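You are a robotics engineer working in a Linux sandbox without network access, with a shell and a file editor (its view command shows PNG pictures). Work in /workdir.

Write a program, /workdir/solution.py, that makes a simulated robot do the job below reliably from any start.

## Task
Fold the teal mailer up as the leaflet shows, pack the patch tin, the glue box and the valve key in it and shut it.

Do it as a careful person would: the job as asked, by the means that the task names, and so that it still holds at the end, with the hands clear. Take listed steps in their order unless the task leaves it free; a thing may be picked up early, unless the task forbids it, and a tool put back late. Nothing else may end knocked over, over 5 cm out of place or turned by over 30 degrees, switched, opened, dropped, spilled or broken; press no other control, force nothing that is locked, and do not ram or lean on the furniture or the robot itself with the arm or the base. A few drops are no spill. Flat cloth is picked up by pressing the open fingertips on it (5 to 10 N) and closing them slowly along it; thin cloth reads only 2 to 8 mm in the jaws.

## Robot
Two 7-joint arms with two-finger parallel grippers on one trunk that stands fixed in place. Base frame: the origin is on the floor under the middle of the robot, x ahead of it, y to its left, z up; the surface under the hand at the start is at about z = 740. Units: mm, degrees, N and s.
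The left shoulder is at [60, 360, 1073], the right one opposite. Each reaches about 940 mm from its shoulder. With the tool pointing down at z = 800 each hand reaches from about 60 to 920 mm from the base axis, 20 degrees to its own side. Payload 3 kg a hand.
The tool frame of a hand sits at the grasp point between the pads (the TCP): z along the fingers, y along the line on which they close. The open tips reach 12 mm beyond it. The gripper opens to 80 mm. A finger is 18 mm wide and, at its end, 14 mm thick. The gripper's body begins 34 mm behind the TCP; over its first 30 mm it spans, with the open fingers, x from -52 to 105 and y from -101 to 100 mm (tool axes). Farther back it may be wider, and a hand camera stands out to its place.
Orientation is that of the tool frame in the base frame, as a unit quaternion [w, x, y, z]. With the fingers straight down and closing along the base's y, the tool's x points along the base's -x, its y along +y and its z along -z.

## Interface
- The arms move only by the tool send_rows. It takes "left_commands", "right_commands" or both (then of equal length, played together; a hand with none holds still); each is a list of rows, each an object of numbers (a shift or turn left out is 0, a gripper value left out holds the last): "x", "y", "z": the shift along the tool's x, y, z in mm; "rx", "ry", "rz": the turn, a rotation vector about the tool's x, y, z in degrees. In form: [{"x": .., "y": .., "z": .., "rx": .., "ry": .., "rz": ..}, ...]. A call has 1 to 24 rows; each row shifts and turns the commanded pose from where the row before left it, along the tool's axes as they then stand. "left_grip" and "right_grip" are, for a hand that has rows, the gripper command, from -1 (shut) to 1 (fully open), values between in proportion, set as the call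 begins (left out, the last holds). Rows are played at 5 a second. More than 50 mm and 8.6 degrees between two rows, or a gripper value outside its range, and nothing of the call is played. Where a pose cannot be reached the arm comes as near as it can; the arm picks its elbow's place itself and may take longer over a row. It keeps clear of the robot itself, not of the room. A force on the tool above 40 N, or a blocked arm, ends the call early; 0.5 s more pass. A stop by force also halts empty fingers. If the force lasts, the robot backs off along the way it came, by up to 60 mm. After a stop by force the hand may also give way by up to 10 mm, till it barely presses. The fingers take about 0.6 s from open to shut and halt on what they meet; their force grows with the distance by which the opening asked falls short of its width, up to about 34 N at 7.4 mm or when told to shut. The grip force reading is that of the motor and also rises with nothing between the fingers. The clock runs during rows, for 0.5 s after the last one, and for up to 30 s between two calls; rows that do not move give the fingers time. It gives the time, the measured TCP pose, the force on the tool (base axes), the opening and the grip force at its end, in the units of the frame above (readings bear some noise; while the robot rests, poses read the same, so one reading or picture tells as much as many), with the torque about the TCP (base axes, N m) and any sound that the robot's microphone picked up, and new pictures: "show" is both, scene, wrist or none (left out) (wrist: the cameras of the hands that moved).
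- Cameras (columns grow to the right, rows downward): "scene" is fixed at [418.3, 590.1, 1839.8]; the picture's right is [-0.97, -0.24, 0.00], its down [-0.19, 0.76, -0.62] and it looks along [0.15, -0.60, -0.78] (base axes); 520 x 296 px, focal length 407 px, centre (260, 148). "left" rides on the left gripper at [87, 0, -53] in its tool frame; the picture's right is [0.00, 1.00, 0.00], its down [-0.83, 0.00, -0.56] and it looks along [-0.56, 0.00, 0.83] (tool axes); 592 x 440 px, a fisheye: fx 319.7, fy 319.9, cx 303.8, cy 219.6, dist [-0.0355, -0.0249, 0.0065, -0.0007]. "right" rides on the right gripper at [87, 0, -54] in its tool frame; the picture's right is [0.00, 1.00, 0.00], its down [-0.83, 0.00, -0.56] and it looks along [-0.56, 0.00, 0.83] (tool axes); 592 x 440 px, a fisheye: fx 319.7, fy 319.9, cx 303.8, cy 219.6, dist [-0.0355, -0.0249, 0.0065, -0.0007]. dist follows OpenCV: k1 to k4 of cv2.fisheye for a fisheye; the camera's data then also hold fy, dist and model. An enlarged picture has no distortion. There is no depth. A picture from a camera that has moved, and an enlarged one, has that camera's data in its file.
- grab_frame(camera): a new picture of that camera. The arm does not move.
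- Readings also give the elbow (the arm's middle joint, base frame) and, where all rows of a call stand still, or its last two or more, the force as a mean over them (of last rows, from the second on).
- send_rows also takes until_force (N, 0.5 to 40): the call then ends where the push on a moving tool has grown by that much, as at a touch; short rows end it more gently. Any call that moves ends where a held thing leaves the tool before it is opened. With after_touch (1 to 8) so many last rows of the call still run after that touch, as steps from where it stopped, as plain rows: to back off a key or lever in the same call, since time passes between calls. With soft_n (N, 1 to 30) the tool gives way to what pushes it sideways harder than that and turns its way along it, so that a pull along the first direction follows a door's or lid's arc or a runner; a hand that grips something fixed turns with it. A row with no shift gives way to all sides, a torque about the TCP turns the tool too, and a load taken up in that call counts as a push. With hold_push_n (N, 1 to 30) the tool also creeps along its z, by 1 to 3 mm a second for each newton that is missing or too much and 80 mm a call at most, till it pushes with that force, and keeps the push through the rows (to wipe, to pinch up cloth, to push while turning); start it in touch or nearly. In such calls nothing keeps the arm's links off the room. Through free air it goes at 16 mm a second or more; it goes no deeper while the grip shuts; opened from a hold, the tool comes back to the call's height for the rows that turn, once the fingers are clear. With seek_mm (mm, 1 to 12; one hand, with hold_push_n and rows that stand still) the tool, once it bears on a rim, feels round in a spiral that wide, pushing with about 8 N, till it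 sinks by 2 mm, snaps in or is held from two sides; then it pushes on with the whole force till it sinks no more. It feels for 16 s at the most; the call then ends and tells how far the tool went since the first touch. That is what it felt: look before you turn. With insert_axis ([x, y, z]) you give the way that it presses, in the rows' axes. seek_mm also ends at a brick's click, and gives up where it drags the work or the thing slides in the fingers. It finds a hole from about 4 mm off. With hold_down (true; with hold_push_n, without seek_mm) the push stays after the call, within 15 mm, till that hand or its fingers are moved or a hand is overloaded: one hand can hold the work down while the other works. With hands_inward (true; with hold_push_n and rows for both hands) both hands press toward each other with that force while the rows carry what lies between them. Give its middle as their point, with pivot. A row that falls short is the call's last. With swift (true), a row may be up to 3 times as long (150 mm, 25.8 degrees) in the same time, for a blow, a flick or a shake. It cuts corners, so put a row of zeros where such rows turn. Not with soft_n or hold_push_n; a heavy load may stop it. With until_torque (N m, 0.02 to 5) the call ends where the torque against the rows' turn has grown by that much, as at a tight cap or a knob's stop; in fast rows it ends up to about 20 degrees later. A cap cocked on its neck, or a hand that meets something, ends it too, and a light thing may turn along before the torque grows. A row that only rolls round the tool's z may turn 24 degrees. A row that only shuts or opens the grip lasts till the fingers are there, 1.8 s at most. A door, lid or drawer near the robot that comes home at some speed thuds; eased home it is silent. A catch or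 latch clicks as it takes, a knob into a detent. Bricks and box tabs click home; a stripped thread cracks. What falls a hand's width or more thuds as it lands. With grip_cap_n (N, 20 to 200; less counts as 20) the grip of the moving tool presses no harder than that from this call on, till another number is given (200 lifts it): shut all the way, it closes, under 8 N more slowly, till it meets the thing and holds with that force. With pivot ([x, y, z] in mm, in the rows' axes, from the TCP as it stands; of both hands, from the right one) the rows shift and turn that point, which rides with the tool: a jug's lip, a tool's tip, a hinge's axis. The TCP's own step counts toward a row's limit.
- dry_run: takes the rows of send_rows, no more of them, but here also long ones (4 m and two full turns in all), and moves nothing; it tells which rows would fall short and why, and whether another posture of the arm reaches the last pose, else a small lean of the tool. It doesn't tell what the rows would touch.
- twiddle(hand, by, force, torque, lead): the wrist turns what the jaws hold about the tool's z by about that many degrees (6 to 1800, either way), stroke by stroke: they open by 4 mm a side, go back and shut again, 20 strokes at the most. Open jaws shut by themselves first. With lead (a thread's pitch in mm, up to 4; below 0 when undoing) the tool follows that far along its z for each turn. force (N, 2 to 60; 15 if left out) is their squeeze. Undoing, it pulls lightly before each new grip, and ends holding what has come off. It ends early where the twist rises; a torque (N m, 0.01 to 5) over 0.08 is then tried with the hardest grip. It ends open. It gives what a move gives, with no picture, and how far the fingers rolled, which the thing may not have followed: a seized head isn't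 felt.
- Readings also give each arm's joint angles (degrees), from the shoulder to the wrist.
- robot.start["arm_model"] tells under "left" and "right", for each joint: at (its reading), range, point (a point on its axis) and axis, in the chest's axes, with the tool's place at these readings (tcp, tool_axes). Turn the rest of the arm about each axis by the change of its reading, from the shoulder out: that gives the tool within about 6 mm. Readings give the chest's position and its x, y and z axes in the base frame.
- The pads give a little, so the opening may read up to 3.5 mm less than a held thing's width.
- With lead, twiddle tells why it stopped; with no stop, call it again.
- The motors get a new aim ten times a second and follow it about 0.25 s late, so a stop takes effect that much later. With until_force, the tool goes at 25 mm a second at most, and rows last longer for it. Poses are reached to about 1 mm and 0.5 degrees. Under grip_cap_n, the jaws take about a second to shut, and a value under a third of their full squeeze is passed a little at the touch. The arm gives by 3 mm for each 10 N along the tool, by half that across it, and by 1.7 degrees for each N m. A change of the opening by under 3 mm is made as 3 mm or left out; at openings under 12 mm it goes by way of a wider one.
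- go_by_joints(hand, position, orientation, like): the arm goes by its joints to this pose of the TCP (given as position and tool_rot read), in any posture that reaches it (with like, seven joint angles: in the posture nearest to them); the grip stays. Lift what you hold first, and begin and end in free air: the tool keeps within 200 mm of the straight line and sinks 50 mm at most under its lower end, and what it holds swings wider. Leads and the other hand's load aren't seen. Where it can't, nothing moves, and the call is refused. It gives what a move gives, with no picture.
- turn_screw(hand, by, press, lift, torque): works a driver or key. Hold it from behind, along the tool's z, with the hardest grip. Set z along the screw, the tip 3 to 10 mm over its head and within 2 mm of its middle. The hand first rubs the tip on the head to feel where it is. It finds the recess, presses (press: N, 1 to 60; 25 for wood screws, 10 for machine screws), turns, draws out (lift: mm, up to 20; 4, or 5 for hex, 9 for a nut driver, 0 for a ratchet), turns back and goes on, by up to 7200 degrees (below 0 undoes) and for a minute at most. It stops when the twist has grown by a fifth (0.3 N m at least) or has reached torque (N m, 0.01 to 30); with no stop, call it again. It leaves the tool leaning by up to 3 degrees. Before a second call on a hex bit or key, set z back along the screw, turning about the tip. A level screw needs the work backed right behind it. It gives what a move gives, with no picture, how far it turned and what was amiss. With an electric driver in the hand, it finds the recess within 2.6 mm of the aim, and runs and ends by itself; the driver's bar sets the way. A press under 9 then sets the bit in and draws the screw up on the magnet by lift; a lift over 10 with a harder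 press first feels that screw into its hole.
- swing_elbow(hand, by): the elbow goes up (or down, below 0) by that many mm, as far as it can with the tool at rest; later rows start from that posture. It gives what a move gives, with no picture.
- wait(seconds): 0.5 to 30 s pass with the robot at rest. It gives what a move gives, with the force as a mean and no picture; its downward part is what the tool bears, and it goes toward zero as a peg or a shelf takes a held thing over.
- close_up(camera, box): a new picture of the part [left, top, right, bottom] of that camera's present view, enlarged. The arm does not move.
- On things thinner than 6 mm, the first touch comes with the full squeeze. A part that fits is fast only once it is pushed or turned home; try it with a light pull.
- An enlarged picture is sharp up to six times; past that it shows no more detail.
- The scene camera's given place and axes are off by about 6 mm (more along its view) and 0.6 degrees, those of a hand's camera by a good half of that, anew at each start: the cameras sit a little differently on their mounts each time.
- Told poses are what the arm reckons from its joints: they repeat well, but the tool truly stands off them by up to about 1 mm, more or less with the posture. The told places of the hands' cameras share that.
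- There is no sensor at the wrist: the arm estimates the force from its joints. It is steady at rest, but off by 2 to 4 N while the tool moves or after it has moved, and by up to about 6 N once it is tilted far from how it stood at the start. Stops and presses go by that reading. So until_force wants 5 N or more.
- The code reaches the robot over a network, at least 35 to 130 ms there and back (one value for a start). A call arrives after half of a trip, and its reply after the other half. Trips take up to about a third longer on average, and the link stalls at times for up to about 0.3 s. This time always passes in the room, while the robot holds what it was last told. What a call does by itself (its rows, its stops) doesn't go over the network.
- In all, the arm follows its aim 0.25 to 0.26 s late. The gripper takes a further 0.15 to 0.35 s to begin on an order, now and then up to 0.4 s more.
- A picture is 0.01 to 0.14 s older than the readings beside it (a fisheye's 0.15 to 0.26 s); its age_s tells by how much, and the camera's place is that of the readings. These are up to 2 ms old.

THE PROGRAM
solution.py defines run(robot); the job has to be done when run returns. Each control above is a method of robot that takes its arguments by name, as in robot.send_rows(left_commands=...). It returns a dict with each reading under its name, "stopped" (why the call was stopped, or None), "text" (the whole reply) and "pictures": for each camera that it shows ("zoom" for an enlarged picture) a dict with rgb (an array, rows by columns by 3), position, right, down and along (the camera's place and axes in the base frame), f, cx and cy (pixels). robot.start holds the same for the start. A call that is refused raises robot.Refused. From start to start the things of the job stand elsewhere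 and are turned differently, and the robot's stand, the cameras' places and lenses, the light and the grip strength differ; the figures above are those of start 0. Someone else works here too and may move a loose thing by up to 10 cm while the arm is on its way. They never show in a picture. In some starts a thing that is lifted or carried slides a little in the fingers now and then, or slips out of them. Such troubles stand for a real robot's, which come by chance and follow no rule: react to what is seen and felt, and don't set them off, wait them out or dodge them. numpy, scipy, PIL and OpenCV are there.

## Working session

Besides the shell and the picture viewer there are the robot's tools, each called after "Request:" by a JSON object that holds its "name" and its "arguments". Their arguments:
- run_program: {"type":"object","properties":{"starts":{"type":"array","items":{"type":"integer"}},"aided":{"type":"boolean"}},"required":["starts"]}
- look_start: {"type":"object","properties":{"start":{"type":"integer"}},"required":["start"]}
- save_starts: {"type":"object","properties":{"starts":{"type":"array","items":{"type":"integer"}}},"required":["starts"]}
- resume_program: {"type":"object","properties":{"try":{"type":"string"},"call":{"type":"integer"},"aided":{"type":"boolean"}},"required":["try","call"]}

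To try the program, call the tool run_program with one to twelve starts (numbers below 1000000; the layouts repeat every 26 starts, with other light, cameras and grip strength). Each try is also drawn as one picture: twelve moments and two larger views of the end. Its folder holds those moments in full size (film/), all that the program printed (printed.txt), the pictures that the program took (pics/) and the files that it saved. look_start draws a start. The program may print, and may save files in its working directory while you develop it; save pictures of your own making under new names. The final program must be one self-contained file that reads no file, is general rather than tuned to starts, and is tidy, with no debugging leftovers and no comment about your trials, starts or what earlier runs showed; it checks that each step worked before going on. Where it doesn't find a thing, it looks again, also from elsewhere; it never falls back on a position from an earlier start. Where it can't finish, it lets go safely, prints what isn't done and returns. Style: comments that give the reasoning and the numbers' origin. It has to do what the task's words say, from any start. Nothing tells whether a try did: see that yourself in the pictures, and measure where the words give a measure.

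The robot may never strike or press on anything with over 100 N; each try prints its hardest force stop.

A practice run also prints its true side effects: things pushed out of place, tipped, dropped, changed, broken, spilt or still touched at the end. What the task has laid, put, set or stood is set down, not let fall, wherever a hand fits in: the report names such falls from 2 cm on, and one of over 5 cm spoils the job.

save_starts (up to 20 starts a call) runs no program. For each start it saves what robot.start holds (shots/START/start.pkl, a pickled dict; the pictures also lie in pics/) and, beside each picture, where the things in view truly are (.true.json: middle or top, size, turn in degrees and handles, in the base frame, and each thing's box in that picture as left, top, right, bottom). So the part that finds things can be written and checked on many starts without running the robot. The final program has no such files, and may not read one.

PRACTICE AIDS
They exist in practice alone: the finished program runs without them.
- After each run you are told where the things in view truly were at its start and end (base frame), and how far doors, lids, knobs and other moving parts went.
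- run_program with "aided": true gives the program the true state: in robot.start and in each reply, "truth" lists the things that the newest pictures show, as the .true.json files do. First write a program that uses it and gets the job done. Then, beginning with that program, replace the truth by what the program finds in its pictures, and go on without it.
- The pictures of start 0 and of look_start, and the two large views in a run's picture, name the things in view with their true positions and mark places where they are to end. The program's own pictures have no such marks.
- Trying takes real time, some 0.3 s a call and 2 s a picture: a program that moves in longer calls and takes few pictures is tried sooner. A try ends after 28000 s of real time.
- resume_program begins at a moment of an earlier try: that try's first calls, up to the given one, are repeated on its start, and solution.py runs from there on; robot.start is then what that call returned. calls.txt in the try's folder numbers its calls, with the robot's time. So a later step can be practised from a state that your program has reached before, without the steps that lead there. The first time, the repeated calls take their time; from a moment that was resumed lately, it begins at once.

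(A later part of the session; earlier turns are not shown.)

View /workdir/pics/all_scene.png

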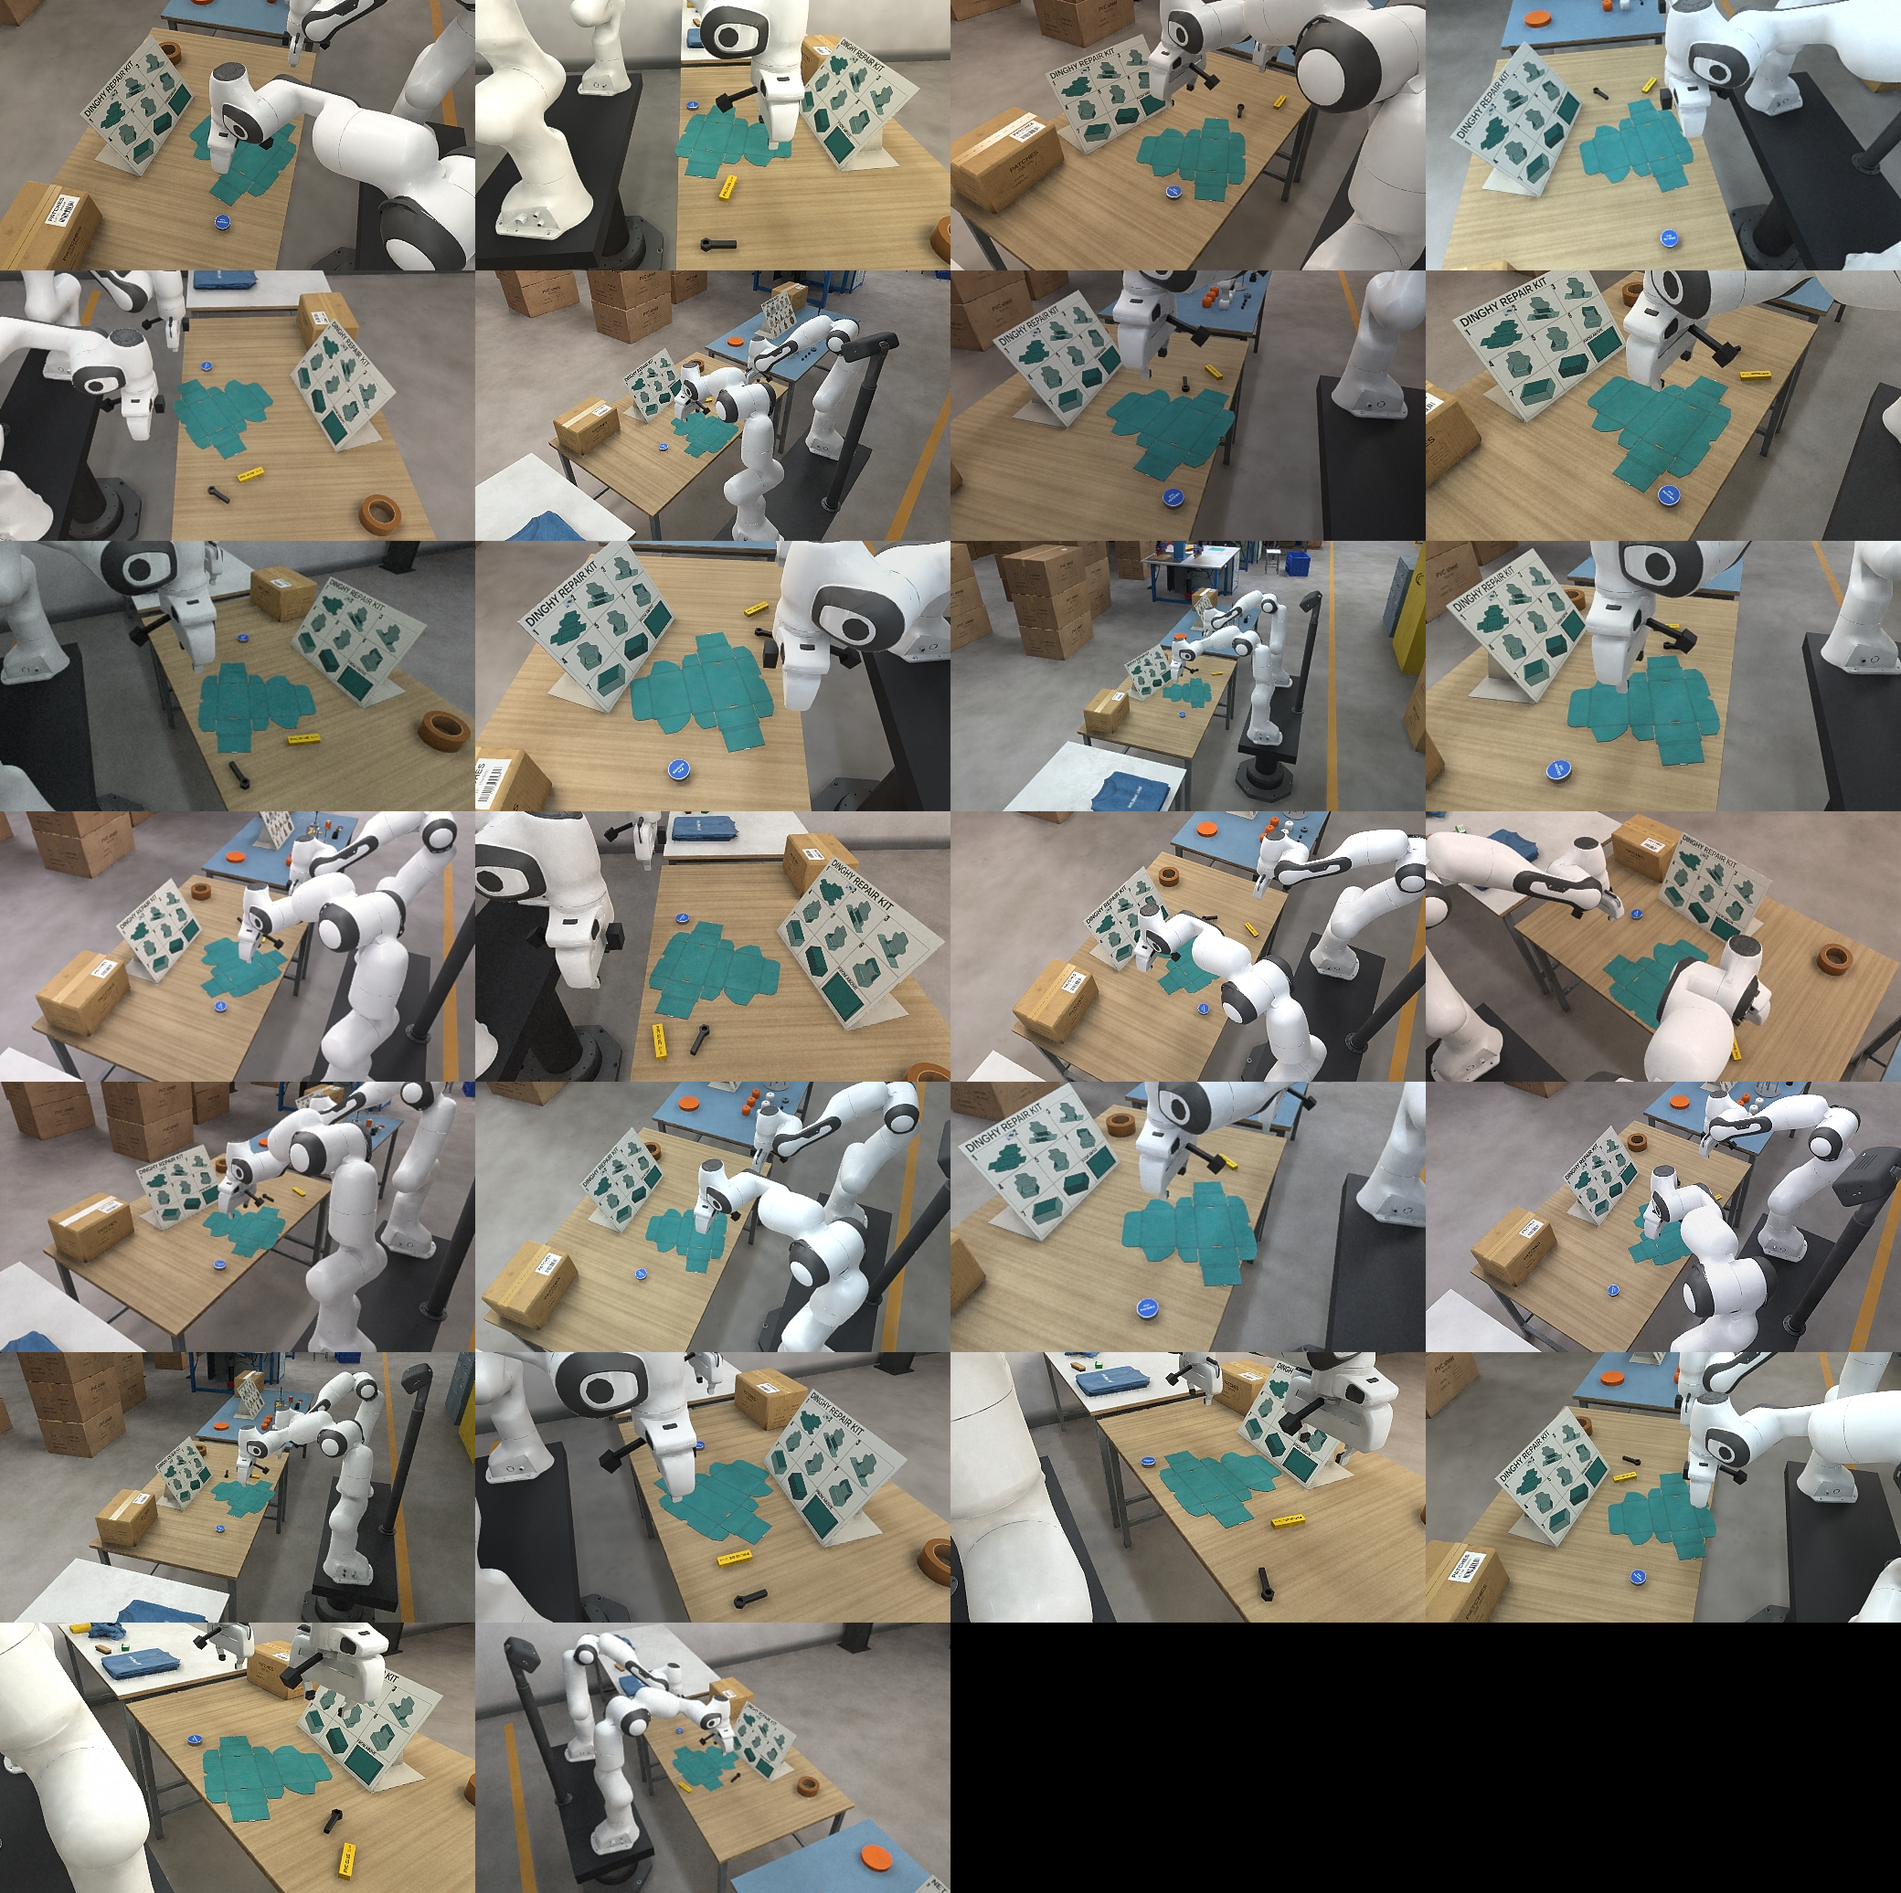

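```bash
cd /workdir && cat > solution.py <<'E'
import numpy as np, json
from scipy.spatial.transform import Rotation as Rot
from PIL import Image
def q2R(q): return Rot.from_quat([q[1],q[2],q[3],q[0]]).as_matrix()
def R2q(R):
    x,y,z,w=Rot.from_matrix(R).as_quat(); return [w,x,y,z]
def move(robot,st,h,p,R,**kw):
    p0=np.array(st[h+'_position']);R0=q2R(st[h+'_tool_rot'])
    rv=Rot.from_matrix(R0.T@R).as_rotvec()
    n=int(max(1,np.ceil(np.linalg.norm(p-p0)/40),np.ceil(np.degrees(np.linalg.norm(rv))/8)))
    rows=[];Rc=R0
    for i in range(n):
        d=Rc.T@(p-p0)/n; r=np.degrees(rv)/n
        rows.append(dict(x=d[0],y=d[1],z=d[2],rx=r[0],ry=r[1],rz=r[2]))
        Rc=Rc@Rot.from_rotvec(rv/n).as_matrix()
    return robot.send_rows(**{h+'_commands':rows},**kw)
def run(robot):
    st=robot.start
    print(json.dumps(st['truth']))
    D=np.diag([-1.,1,-1])
    st=move(robot,st,'left',np.array([450,300,1050.]),D)
    st=move(robot,st,'right',np.array([640,-29,1000.]),D@Rot.from_euler('y',-15,degrees=True).as_matrix(),show='both')
    print(st['text'])
    print(json.dumps(st['truth']))
    z=robot.close_up(camera='right',box=[130,100,470,400])
    print(z['text'],z['pictures']['zoom']['rgb'].shape)
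    st=move(robot,st,'right',np.array([630,-29,1100.]),D@Rot.from_euler('y',33,degrees=True).as_matrix(),show='both')
    print(json.dumps(st['truth']))
    z=robot.close_up(camera='right',box=[100,20,500,420])
    z=robot.close_up(camera='scene',box=[0,0,200,190])
E
```

```text
(no output)
```

Request:
{"name": "run_program", "arguments": {"starts": [7], "aided": true}}

```text
start 7: the program ran to its end; ended at 8 s after 6 calls; force stops 0; side effects: none; picture: runs/003_start7/film.png
truly, at the start (base frame, mm): teal mailer middle [580.0, -29.0, 742.0], turned -91.0 degrees; patch tin middle [483.0, 162.0, 748.0], turned 170.0 degrees; teal mailer inside top [584.0, -29.0, 743.0], turned -91.0 degrees; glue box middle [481.0, -317.0, 748.0], turned 36.0 degrees; valve key middle [596.0, -383.0, 748.0], turned -120.0 degrees; teal mailer left front ear middle [503.0, 80.0, 742.0], turned to 0.0 degrees (shut 90.0, open 0.0); teal mailer left outer wall middle [582.0, 88.0, 742.0], turned to 0.0 degrees (shut 90.0, open 0.0); teal mailer left wall top middle [583.0, 121.0, 742.0], turned to -0.0 degrees (shut 90.0, open 0.0); teal mailer left inner wall middle [584.0, 152.0, 742.0], turned to -0.0 degrees (shut 90.0, open 0.0); teal mailer front wall middle [500.0, -27.0, 742.0], turned to -0.0 degrees (shut 90.0, open 0.0); teal mailer left back ear middle [661.0, 77.0, 741.0], turned to 0.0 degrees (shut 90.0, open 0.0); teal mailer right inner wall middle [576.0, -210.0, 742.0], turned to -0.0 degrees (shut 90.0, open 0.0); teal mailer back wall middle [661.0, -31.0, 741.0], turned to -0.0 degrees (shut 90.0, open 0.0); teal mailer right wall top middle [577.0, -179.0, 742.0], turned to -0.0 degrees (shut 90.0, open 0.0); teal mailer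 left lid wing middle [742.0, 66.0, 741.0], turned to 0.0 degrees (shut 90.0, open 0.0); teal mailer right outer wall middle [577.0, -147.0, 742.0], turned to 0.0 degrees (shut 90.0, open 0.0)
truly, at the end (base frame, mm): teal mailer middle [580.0, -29.0, 742.0], turned -91.0 degrees; patch tin middle [483.0, 162.0, 748.0], turned 170.0 degrees; teal mailer inside top [584.0, -29.0, 743.0], turned -91.0 degrees; glue box middle [481.0, -317.0, 748.0], turned 36.0 degrees; valve key middle [596.0, -383.0, 748.0], turned -120.0 degrees; teal mailer back wall middle [661.0, -31.0, 741.0], turned to -0.0 degrees (shut 90.0, open 0.0); teal mailer left inner wall middle [584.0, 152.0, 742.0], turned to -0.0 degrees (shut 90.0, open 0.0); teal mailer lid middle [739.0, -33.0, 741.0], turned to 0.0 degrees (shut 90.0, open 0.0); teal mailer left back ear middle [661.0, 77.0, 741.0], turned to 0.0 degrees (shut 90.0, open 0.0); teal mailer right back ear middle [657.0, -138.0, 742.0], turned to -0.0 degrees (shut 90.0, open 0.0); teal mailer left outer wall middle [582.0, 88.0, 742.0], turned to 0.0 degrees (shut 90.0, open 0.0); teal mailer right outer wall middle [577.0, -147.0, 742.0], turned to 0.0 degrees (shut 90.0, open 0.0); teal mailer front wall middle [500.0, -27.0, 742.0], turned to -0.0 degrees (shut 90.0, open 0.0); teal mailer left wall top middle [583.0, 121.0, 742.0], turned to -0.0 degrees (shut 90.0, open 0.0); teal mailer left front ear middle [503.0, 80.0, 742.0], turned to 0.0 degrees (shut 90.0, open 0.0); teal mailer left lid wing middle [742.0, 66.0, 741.0], turned to 0.0 degrees (shut 90.0, open 0.0)
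truly, parts that move: teal mailer left front ear turns from 90 (shut) to 0 (open) degrees: 0 at the start, 0 to 0 on the way, 0 at the end; teal mailer left outer wall turns from 90 (shut) to 0 (open) degrees: 0 at the start, 0 to 0 on the way, 0 at the end; teal mailer left wall top turns from 90 (shut) to 0 (open) degrees: -0 at the start, -0 to -0 on the way, -0 at the end; teal mailer left inner wall turns from 90 (shut) to 0 (open) degrees: -0 at the start, -0 to -0 on the way, -0 at the end; teal mailer front wall turns from 90 (shut) to 0 (open) degrees: -0 at the start, -0 to -0 on the way, -0 at the end; teal mailer left back ear turns from 90 (shut) to 0 (open) degrees: 0 at the start, 0 to 0 on the way, 0 at the end; teal mailer right inner wall turns from 90 (shut) to 0 (open) degrees: -0 at the start, -0 to -0 on the way, -0 at the end; teal mailer back wall turns from 90 (shut) to 0 (open) degrees: -0 at the start, -0 to -0 on the way, -0 at the end
 "glue box", "centre": [481.0, -317.0, 748.0], "size": [90.0, 24.0, 16.0], "yaw": 36.0, "tilt": 0, "foot_top_z": [740.0, 756.0]}, {"name": "valve key", "centre": [596.0, -383.0, 748.0], "size": [84.0, 28.0, 16.0], "yaw": -120.0, "tilt": 0, "foot_top_z": [740.0, 756.0]}, {"name": "teal mailer back wall", "centre": [661.0, -31.0, 741.0], "moves": "turns", "axis": [-0.02, -1.0, 0.0], "pivot": [631.0, -30.0, 742.0], "now": -0.0, "shut_open": [90.0, 0.0]}, {"name": "teal mailer left inner wall", "centre": [584.0, 152.0, 742.0], "handles": [[584.0, 173.0, 742.0]], "moves": "turns", "axis": [1.0, -0.02, 0.0], "pivot": [583.0, 124.0, 742.0], "now": -0.0, "shut_open": [90.0, 0.0]}, {"name": "teal mailer left back ear", "centre": [661.0, 77.0, 741.0], "handles": [[658.0, 94.0, 741.0]], "moves": "turns", "axis": [1.0, -0.02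, 0.0], "pivot": [663.0, 54.0, 741.0], "now": 0.0, "shut_open": [90.0, 0.0]}, {"name": "teal mailer lid", "centre": [739.0, -33.0, 741.0], "moves": "turns", "axis": [-0.02, -1.0, 0.0], "pivot": [689.0, -31.0, 741.0], "now": 0.0, "shut_open": [90.0, 0.0]}, {"name": "teal mailer right back ear", "centre": [657.0, -138.0, 742.0], "handles": [[652.0, -155.0, 742.0]], "moves": "turns", "axis": [-1.0, 0.02, 0.0], "pivot": [659.0, -116.0, 741.0], "now": -0.0, "shut_open": [90.0, 0.0]}, {"name": "teal mailer left outer wall", "centre": [582.0, 88.0, 742.0], "moves": "turns", "axis": [1.0, -0.02, 0.0], "pivot": [582.0, 59.0, 742.0], "now": 0.0, "shut_open": [90.0, 0.0]}, {"name": "teal mailer right outer wall", "centre": [577.0, -147.0, 742.0], "moves": "turns", "axis": [-1.0, 0.02, 0.0], "pivot": [578.0, -117.0, 742.0], "now": 0.0, "shut_open": [90.0, 0.0]}, {"name": "teal mailer front wall", "centre": [500.0, -27.0, 742.0], "moves": "turns", "axis": [0.02, 1.0, 0.0], "pivot": [528.0, -28.0, 742.0], "now": -0.0, "shut_open": [90.0, 0.0]}, {"name": "teal mailer left wall top", "centre": [583.0, 121.0, 742.0], "moves": "turns", "axis": [1.0, -0.02, 0.0], "pivot": [583.0, 117.0, 742.0], "now": -0.0, "shut_open": [90.0, 0.0]}, {"name": "teal mailer left front ear", "centre": [503.0, 80.0, 742.0], "handles": [[507.0, 97.0, 742.0]], "moves": "turns", "axis": [1.0, -0.02, 0.0], "pivot": [500.0, 58.0, 742.0], "now": 0.0, "shut_open": [90.0, 0.0]}, {"name": "teal mailer left lid wing", "centre": [742.0, 66.0, 741.0], "handles": [[752.0, 85.0, 741.0]], "moves": "turns", "axis": [1.0, -0.02, 0.0], "pivot": [739.0, 44.0, 741.0], "now": 0.0, "shut_open": [90.0, 0.0]}]
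```

```bash
cd /workdir && ls -R runs/003_start7; cat runs/003_start7/calls.txt; head -c 5000 runs/003_start7/printed.txt | tail -c 2500
```

```text
runs/003_start7:
calls.txt
film
film.png
pics
printed.txt
solution.py

runs/003_start7/film:
00_0s.png
01_0s.png
02_5s.png
03_5s.png
04_5s.png
05_5s.png
06_7s.png
07_7s.png
08_7s.png
09_7s.png
10_8s.png
11_8s.png

runs/003_start7/pics:
000_left.json
000_left.png
000_right.json
000_right.png
000_scene.json
000_scene.png
002_right.json
002_right.png
002_scene.json
002_scene.png
003_zoom.json
003_zoom.png
004_right.json
004_right.png
004_scene.json
004_scene.png
005_zoom.json
005_zoom.png
006_zoom.json
006_zoom.png
1 2.6 s send_rows
2 5.0 s send_rows
3 5.1 s close_up
4 7.2 s send_rows
5 7.3 s close_up
6 7.5 s close_up
 "teal mailer left lid wing", "centre": [742.0, 66.0, 741.0], "handles": [[752.0, 85.0, 741.0]], "moves": "turns", "axis": [1.0, -0.02, 0.0], "pivot": [739.0, 44.0, 741.0], "now": 0.0, "shut_open": [90.0, 0.0]}, {"name": "teal mailer right outer wall", "centre": [577.0, -147.0, 742.0], "moves": "turns", "axis": [-1.0, 0.02, 0.0], "pivot": [578.0, -117.0, 742.0], "now": 0.0, "shut_open": [90.0, 0.0]}]
time_s: 5.0
left_position: [449.8, 299.0, 1049.8]
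left_tool_rot: [0.0, 0.0, 1.0, 0.0]
left_ft_force: [-1.2, 0.5, -0.1]
left_ft_torque: [0.24, -0.07, 0.03]
left_grip_width: 80.0
left_grasp_force: 0.2
left_joint angles: [15.6, -25.7, -6.5, 148.0, -3.3, 57.5, 11.6]
left_elbow: [2.0, 386.0, 1392.9]
right_position: [640.6, -28.6, 1000.1]
right_tool_rot: [0.13, 0.003, 0.991, -0.002]
right_ft_force: [-0.7, -0.8, 1.1]
right_ft_torque: [-0.21, -0.1, -0.12]
right_grip_width: 80.0
right_grasp_force: 0.0
right_joint angles: [19.2, 19.4, 12.8, 107.4, -18.2, 42.1, 43.4]
right_elbow: [225.0, -283.2, 1344.0]
right joints allow a turn about the tool's z of: [80.0, -270.0]
chest position: [-0.2, -0.1, 1073.0]
chest axes: [[1.0, 0.0, 0.0], [0.0, 1.0, 0.0001], [0.0, -0.0001, 1.0]]
[{"name": "teal mailer", "centre": [580.0, -29.0, 742.0], "size": [176.0, 103.0, 3.0], "yaw": -91.0, "tilt": 0, "foot_top_z": [740.0, 743.0]}, {"name": "patch tin", "centre": [483.0, 162.0, 748.0], "size": [50.0, 50.0, 16.0], "yaw": 170.0, "tilt": 0, "foot_top_z": [740.0, 756.0]}, {"name": "teal mailer inside", "top": [584.0, -29.0, 743.0], "size": [132.0, 76.0], "yaw": -91.0}, {"name": "glue box", "centre": [481.0, -317.0, 748.0], "size": [90.0, 24.0, 16.0], "yaw": 36.0, "tilt": 0, "foot_top_z": [740.0, 756.0]}, {"name": "valve key", "centre": [596.0, -383.0, 748.0], "size": [84.0, 28.0, 16.0], "yaw": -120.0, "tilt": 0, "foot_top_z": [740.0, 756.0]}, {"name": "teal mailer back wall", "centre": [661.0, -31.0, 741.0], "moves": "turns", "axis": [-0.02, -1.0, 0.0], "pivot": [631.0, -30.0, 742.0], "now": -0.0, "shut_open": [90.0, 0.0]}, {"name": "teal mailer lid", "centre": [739.0, -33.0, 741.0], "moves": "turns", "axis": [-0.02, -1.0, 0.0], "pivot": [689.0, -31.0, 741.0], "now": 0.0, "shut_open": [90.0, 0.0]}, {"name": "teal mailer left back ear", "centre": [661.0,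 77.0, 741.0], "handles": [[658.0, 94.0, 741.0]], "moves": "turns", "axis": [1.0, -0.02, 0.0], "pivot": [663.0, 54.0, 741.0], "now": 0.0, "shut_open": [90.0, 0.0]}, {"name": "teal mailer right back ear", "centre": [657.0, -138.0, 742.0], "handles
```

View /workdir/runs/003_start7/pics/002_right.png

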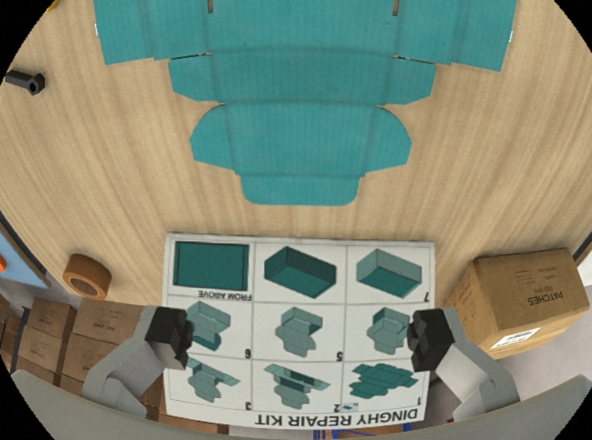

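View /workdir/runs/003_start7/pics/003_zoom.png

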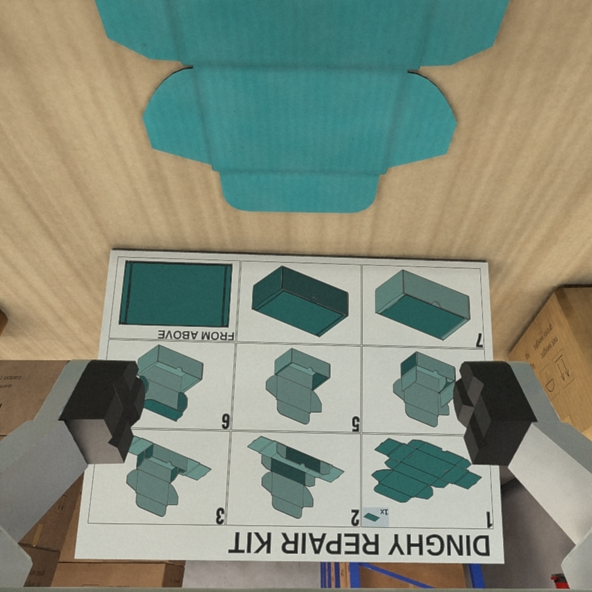

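View /workdir/runs/003_start7/pics/005_zoom.png

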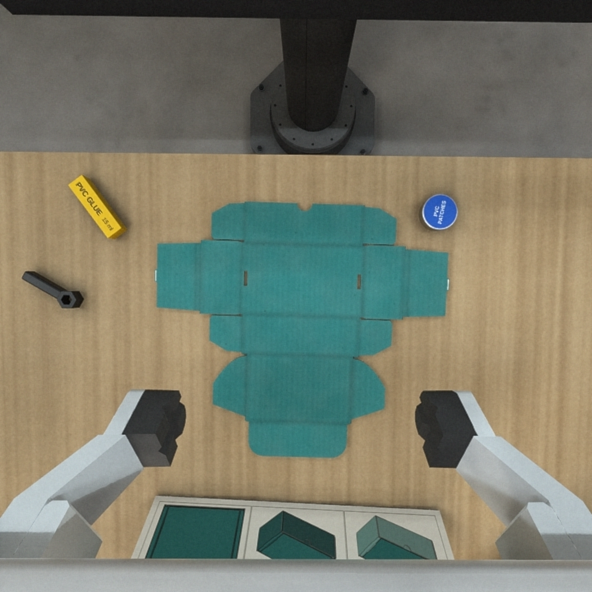

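View /workdir/runs/003_start7/pics/006_zoom.png

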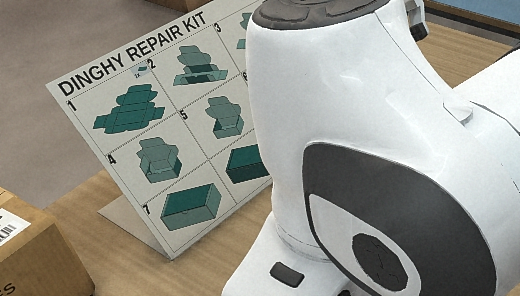

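View /workdir/runs/003_start7/film.png

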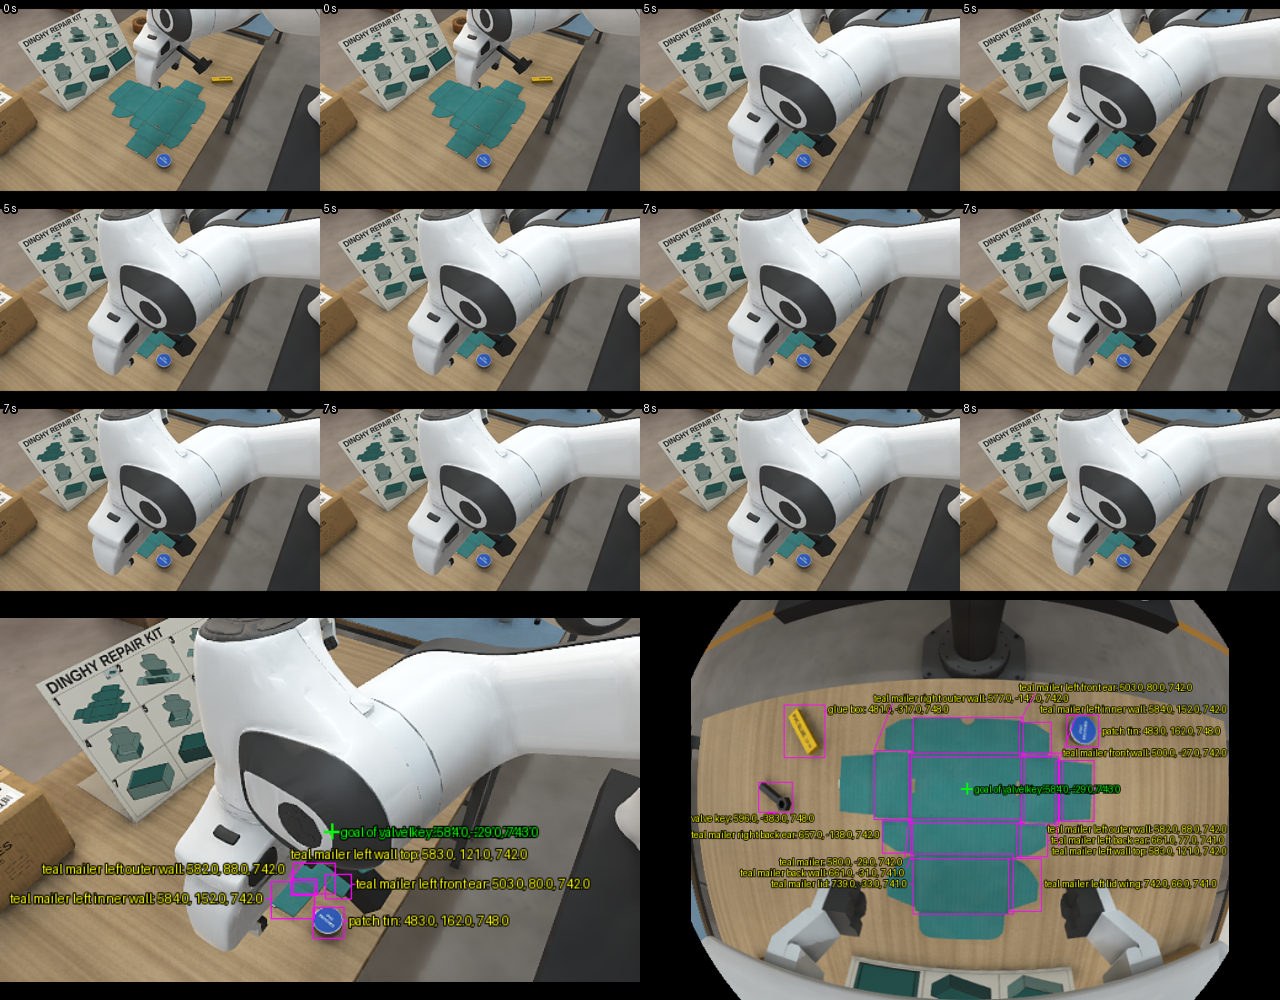

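```bash
cd /workdir && cat > common.py <<'E'
import numpy as np, json
from scipy.spatial.transform import Rotation as Rot
from PIL import Image
def q2R(q): return Rot.from_quat([q[1],q[2],q[3],q[0]]).as_matrix()
def R2q(R):
    x,y,z,w=Rot.from_matrix(R).as_quat(); return [w,x,y,z]
def E(s,*a): return Rot.from_euler(s,a if len(a)>1 else a[0],degrees=True).as_matrix()
def move(robot,st,h,p,R,**kw):
    p=np.array(p,float)
    p0=np.array(st[h+'_position']);R0=q2R(st[h+'_tool_rot'])
    rv=Rot.from_matrix(R0.T@R).as_rotvec()
    n=int(max(1,np.ceil(np.linalg.norm(p-p0)/40),np.ceil(np.degrees(np.linalg.norm(rv))/8)))
    rows=[];Rc=R0
    for i in range(n):
        d=Rc.T@(p-p0)/n; r=np.degrees(rv)/n
        rows.append(dict(x=d[0],y=d[1],z=d[2],rx=r[0],ry=r[1],rz=r[2]))
        Rc=Rc@Rot.from_rotvec(rv/n).as_matrix()
    return robot.send_rows(**{h+'_commands':rows},**kw)
D=np.diag([-1.,1,-1])
E
cat common.py > solution.py; cat >> solution.py <<'E'
def run(robot):
    st=robot.start
    st=move(robot,st,'left',np.array([450,300,1050.]),D)
    st=move(robot,st,'right',np.array([740,-45,1030.]),D@E('y',-12),show='wrist')
    for r in range(3):
        for c in range(3):
            z=robot.close_up(camera='right',box=[130+c*110,60+r*90,130+c*110+130,60+r*90+130])
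    st=move(robot,st,'right',np.array([650,-29,950.]),D@E('y',33),show='wrist')
    print(json.dumps(st['truth']))
    z=robot.close_up(camera='right',box=[150,20,450,320])
    st=move(robot,st,'right',np.array([800,-29,950.]),D@E('y',33),show='wrist')
    print(json.dumps(st['truth']))
    z=robot.close_up(camera='right',box=[150,20,450,320])
    st=move(robot,st,'right',np.array([650,110,870.]),D@E('y',33),show='wrist')
    z=robot.close_up(camera='right',box=[150,20,450,320])
E
```

```text
(no output)
```

Request:
{"name": "run_program", "arguments": {"starts": [7], "aided": true}}

```text
start 7: the program ran to its end; ended at 12 s after 17 calls; force stops 0; side effects: none; picture: runs/004_start7/film.png
truly, at the start (base frame, mm): teal mailer middle [580.0, -29.0, 742.0], turned -91.0 degrees; patch tin middle [483.0, 162.0, 748.0], turned 170.0 degrees; teal mailer inside top [584.0, -29.0, 743.0], turned -91.0 degrees; glue box middle [481.0, -317.0, 748.0], turned 36.0 degrees; valve key middle [596.0, -383.0, 748.0], turned -120.0 degrees; teal mailer left front ear middle [503.0, 80.0, 742.0], turned to 0.0 degrees (shut 90.0, open 0.0); teal mailer left outer wall middle [582.0, 88.0, 742.0], turned to 0.0 degrees (shut 90.0, open 0.0); teal mailer left wall top middle [583.0, 121.0, 742.0], turned to -0.0 degrees (shut 90.0, open 0.0); teal mailer left inner wall middle [584.0, 152.0, 742.0], turned to -0.0 degrees (shut 90.0, open 0.0); teal mailer front wall middle [500.0, -27.0, 742.0], turned to -0.0 degrees (shut 90.0, open 0.0); teal mailer left back ear middle [661.0, 77.0, 741.0], turned to 0.0 degrees (shut 90.0, open 0.0); teal mailer right inner wall middle [576.0, -210.0, 742.0], turned to -0.0 degrees (shut 90.0, open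 0.0); teal mailer back wall middle [661.0, -31.0, 741.0], turned to -0.0 degrees (shut 90.0, open 0.0); teal mailer right wall top middle [577.0, -179.0, 742.0], turned to -0.0 degrees (shut 90.0, open 0.0); teal mailer left lid wing middle [742.0, 66.0, 741.0], turned to 0.0 degrees (shut 90.0, open 0.0); teal mailer right outer wall middle [577.0, -147.0, 742.0], turned to 0.0 degrees (shut 90.0, open 0.0)
truly, at the end (base frame, mm): teal mailer middle [580.0, -29.0, 742.0], turned -91.0 degrees; patch tin middle [483.0, 162.0, 748.0], turned 170.0 degrees; teal mailer inside top [584.0, -29.0, 743.0], turned -91.0 degrees; glue box middle [481.0, -317.0, 748.0], turned 36.0 degrees; valve key middle [596.0, -383.0, 748.0], turned -120.0 degrees; teal mailer back wall middle [661.0, -31.0, 741.0], turned to -0.0 degrees (shut 90.0, open 0.0); teal mailer lid middle [739.0, -33.0, 741.0], turned to 0.0 degrees (shut 90.0, open 0.0); teal mailer left back ear middle [661.0, 77.0, 741.0], turned to 0.0 degrees (shut 90.0, open 0.0); teal mailer right back ear middle [657.0, -138.0, 742.0], turned to -0.0 degrees (shut 90.0, open 0.0); teal mailer left lid wing middle [742.0, 66.0, 741.0], turned to 0.0 degrees (shut 90.0, open 0.0); teal mailer right lid wing middle [737.0, -131.0, 741.0], turned to 0.0 degrees (shut 90.0, open 0.0); teal mailer left outer wall middle [582.0, 88.0, 742.0], turned to 0.0 degrees (shut 90.0, open 0.0); teal mailer right outer wall middle [577.0, -147.0, 742.0], turned to 0.0 degrees (shut 90.0, open 0.0); teal mailer tuck flap middle [814.0, -34.0, 741.0], turned to 0.0 degrees (shut 90.0, open 0.0); teal mailer left wall top middle [583.0, 121.0, 742.0], turned to -0.0 degrees (shut 90.0, open 0.0); teal mailer front wall middle [500.0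, -27.0, 742.0], turned to -0.0 degrees (shut 90.0, open 0.0)
truly, parts that move: teal mailer left front ear turns from 90 (shut) to 0 (open) degrees: 0 at the start, 0 to 0 on the way, 0 at the end; teal mailer left outer wall turns from 90 (shut) to 0 (open) degrees: 0 at the start, 0 to 0 on the way, 0 at the end; teal mailer left wall top turns from 90 (shut) to 0 (open) degrees: -0 at the start, -0 to -0 on the way, -0 at the end; teal mailer left inner wall turns from 90 (shut) to 0 (open) degrees: -0 at the start, -0 to -0 on the way, -0 at the end; teal mailer front wall turns from 90 (shut) to 0 (open) degrees: -0 at the start, -0 to -0 on the way, -0 at the end; teal mailer left back ear turns from 90 (shut) to 0 (open) degrees: 0 at the start, 0 to 0 on the way, 0 at the end; teal mailer right inner wall turns from 90 (shut) to 0 (open) degrees: -0 at the start, -0 to -0 on the way, -0 at the end; teal mailer back wall turns from 90 (shut) to 0 (open) degrees: -0 at the start, -0 to -0 on the way, -0 at the end
 "glue box", "centre": [481.0, -317.0, 748.0], "size": [90.0, 24.0, 16.0], "yaw": 36.0, "tilt": 0, "foot_top_z": [740.0, 756.0]}, {"name": "valve key", "centre": [596.0, -383.0, 748.0], "size": [84.0, 28.0, 16.0], "yaw": -120.0, "tilt": 0, "foot_top_z": [740.0, 756.0]}, {"name": "teal mailer back wall", "centre": [661.0, -31.0, 741.0], "moves": "turns", "axis": [-0.02, -1.0, 0.0], "pivot": [631.0, -30.0, 742.0], "now": -0.0, "shut_open": [90.0, 0.0]}, {"name": "teal mailer lid", "centre": [739.0, -33.0, 741.0], "moves": "turns", "axis": [-0.02, -1.0, 0.0], "pivot": [689.0, -31.0, 741.0], "now": 0.0, "shut_open": [90.0, 0.0]}, {"name": "teal mailer left back ear", "centre": [661.0, 77.0, 741.0], "handles": [[658.0, 94.0, 741.0]], "moves": "turns", "axis":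 [1.0, -0.02, 0.0], "pivot": [663.0, 54.0, 741.0], "now": 0.0, "shut_open": [90.0, 0.0]}, {"name": "teal mailer right back ear", "centre": [657.0, -138.0, 742.0], "handles": [[652.0, -155.0, 742.0]], "moves": "turns", "axis": [-1.0, 0.02, 0.0], "pivot": [659.0, -116.0, 741.0], "now": -0.0, "shut_open": [90.0, 0.0]}, {"name": "teal mailer left lid wing", "centre": [742.0, 66.0, 741.0], "handles": [[752.0, 85.0, 741.0]], "moves": "turns", "axis": [1.0, -0.02, 0.0], "pivot": [739.0, 44.0, 741.0], "now": 0.0, "shut_open": [90.0, 0.0]}, {"name": "teal mailer right lid wing", "centre": [737.0, -131.0, 741.0], "handles": [[747.0, -151.0, 741.0]], "moves": "turns", "axis": [-1.0, 0.02, 0.0], "pivot": [736.0, -109.0, 741.0], "now": 0.0, "shut_open": [90.0, 0.0]}, {"name": "teal mailer left outer wall", "centre": [582.0, 88.0, 742.0], "moves": "turns", "axis": [1.0, -0.02, 0.0], "pivot": [582.0, 59.0, 742.0], "now": 0.0, "shut_open": [90.0, 0.0]}, {"name": "teal mailer right outer wall", "centre": [577.0, -147.0, 742.0], "moves": "turns", "axis": [-1.0, 0.02, 0.0], "pivot": [578.0, -117.0, 742.0], "now": 0.0, "shut_open": [90.0, 0.0]}, {"name": "teal mailer tuck flap", "centre": [814.0, -34.0, 741.0], "handles": [[832.0, -35.0, 741.0]], "moves": "turns", "axis": [-0.02, -1.0, 0.0], "pivot": [789.0, -34.0, 741.0], "now": 0.0, "shut_open": [90.0, 0.0]}, {"name": "teal mailer front wall", "centre": [500.0, -27.0, 742.0], "moves": "turns", "axis": [0.02, 1.0, 0.0], "pivot": [528.0, -28.0, 742.0], "now": -0.0, "shut_open": [90.0, 0.0]}, {"name": "teal mailer left wall top", "centre": [583.0, 121.0, 742.0], "moves": "turns", "axis": [1.0, -0.02, 0.0], "pivot": [583.0, 117.0, 742.0], "now": -0.0, "shut_open": [90.0, 0.0]}]
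```

```bash
cd /workdir && ls runs/004_start7/pics; cat > mont.py <<'E'
import sys
from PIL import Image, ImageDraw
def mont(files,out,cols=3,w=None,rot=0):
    ims=[Image.open(f).convert('RGB').rotate(rot) for f in files]
    if w: ims=[i.resize((w,int(i.height*w/i.width)),Image.LANCZOS) for i in ims]
    W=max(i.width for i in ims);H=max(i.height for i in ims)
    M=Image.new('RGB',(W*cols,H*((len(ims)+cols-1)//cols)))
    for k,i in enumerate(ims):
        ImageDraw.Draw(i).text((3,3),files[k].split('/')[-1],fill=(255,255,0))
        M.paste(i,((k%cols)*W,(k//cols)*H))
    M.save(out)
if __name__=='__main__':
    mont(sys.argv[4:],sys.argv[1],int(sys.argv[2]),int(sys.argv[3]) or None)
E
python3 -c "
from mont import *
mont([f'runs/004_start7/pics/{i:03d}_zoom.png' for i in range(11,2,-1)],'pics/m.png',3,500,180)"
```

```text
000_left.json
000_left.png
000_right.json
000_right.png
000_scene.json
000_scene.png
002_right.json
002_right.png
004_zoom.json
004_zoom.png
005_zoom.json
005_zoom.png
006_zoom.json
006_zoom.png
007_zoom.json
007_zoom.png
008_zoom.json
008_zoom.png
009_zoom.json
009_zoom.png
010_zoom.json
010_zoom.png
011_zoom.json
011_zoom.png
012_zoom.json
012_zoom.png
013_right.json
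013_right.png
014_zoom.json
014_zoom.png
015_right.json
015_right.png
017_zoom.json
017_zoom.png
018_right.json
018_right.png
019_zoom.json
019_zoom.pngTraceback (most recent call last):
  File "<string>", line 3, in <module>
    mont([f'runs/004_start7/pics/{i:03d}_zoom.png' for i in range(11,2,-1)],'pics/m.png',3,500,180)
    ~~~~^^^^^^^^^^^^^^^^^^^^^^^^^^^^^^^^^^^^^^^^^^^^^^^^^^^^^^^^^^^^^^^^^^^^^^^^^^^^^^^^^^^^^^^^^^^
  File "/workdir/mont.py", line 4, in mont
    ims=[Image.open(f).convert('RGB').rotate(rot) for f in files]
         ~~~~~~~~~~^^^
    fp = builtins.open(filename, "rb")
FileNotFoundError: [Errno 2] No such file or directory: 'runs/004_start7/pics/003_zoom.png'
```

View /workdir/pics/m.png

```text
The path /workdir/pics/m.png does not exist. Please provide a valid path.
```

```bash
cd /workdir && python3 -c "
from mont import *
mont([f'runs/004_start7/pics/{i:03d}_zoom.png' for i in range(12,3,-1)],'pics/m.png',3,500,180)
mont([f'runs/004_start7/pics/{i:03d}_zoom.png' for i in (14,17,19)],'pics/m2.png',3,None,0)"
```

```text
(no output)
```

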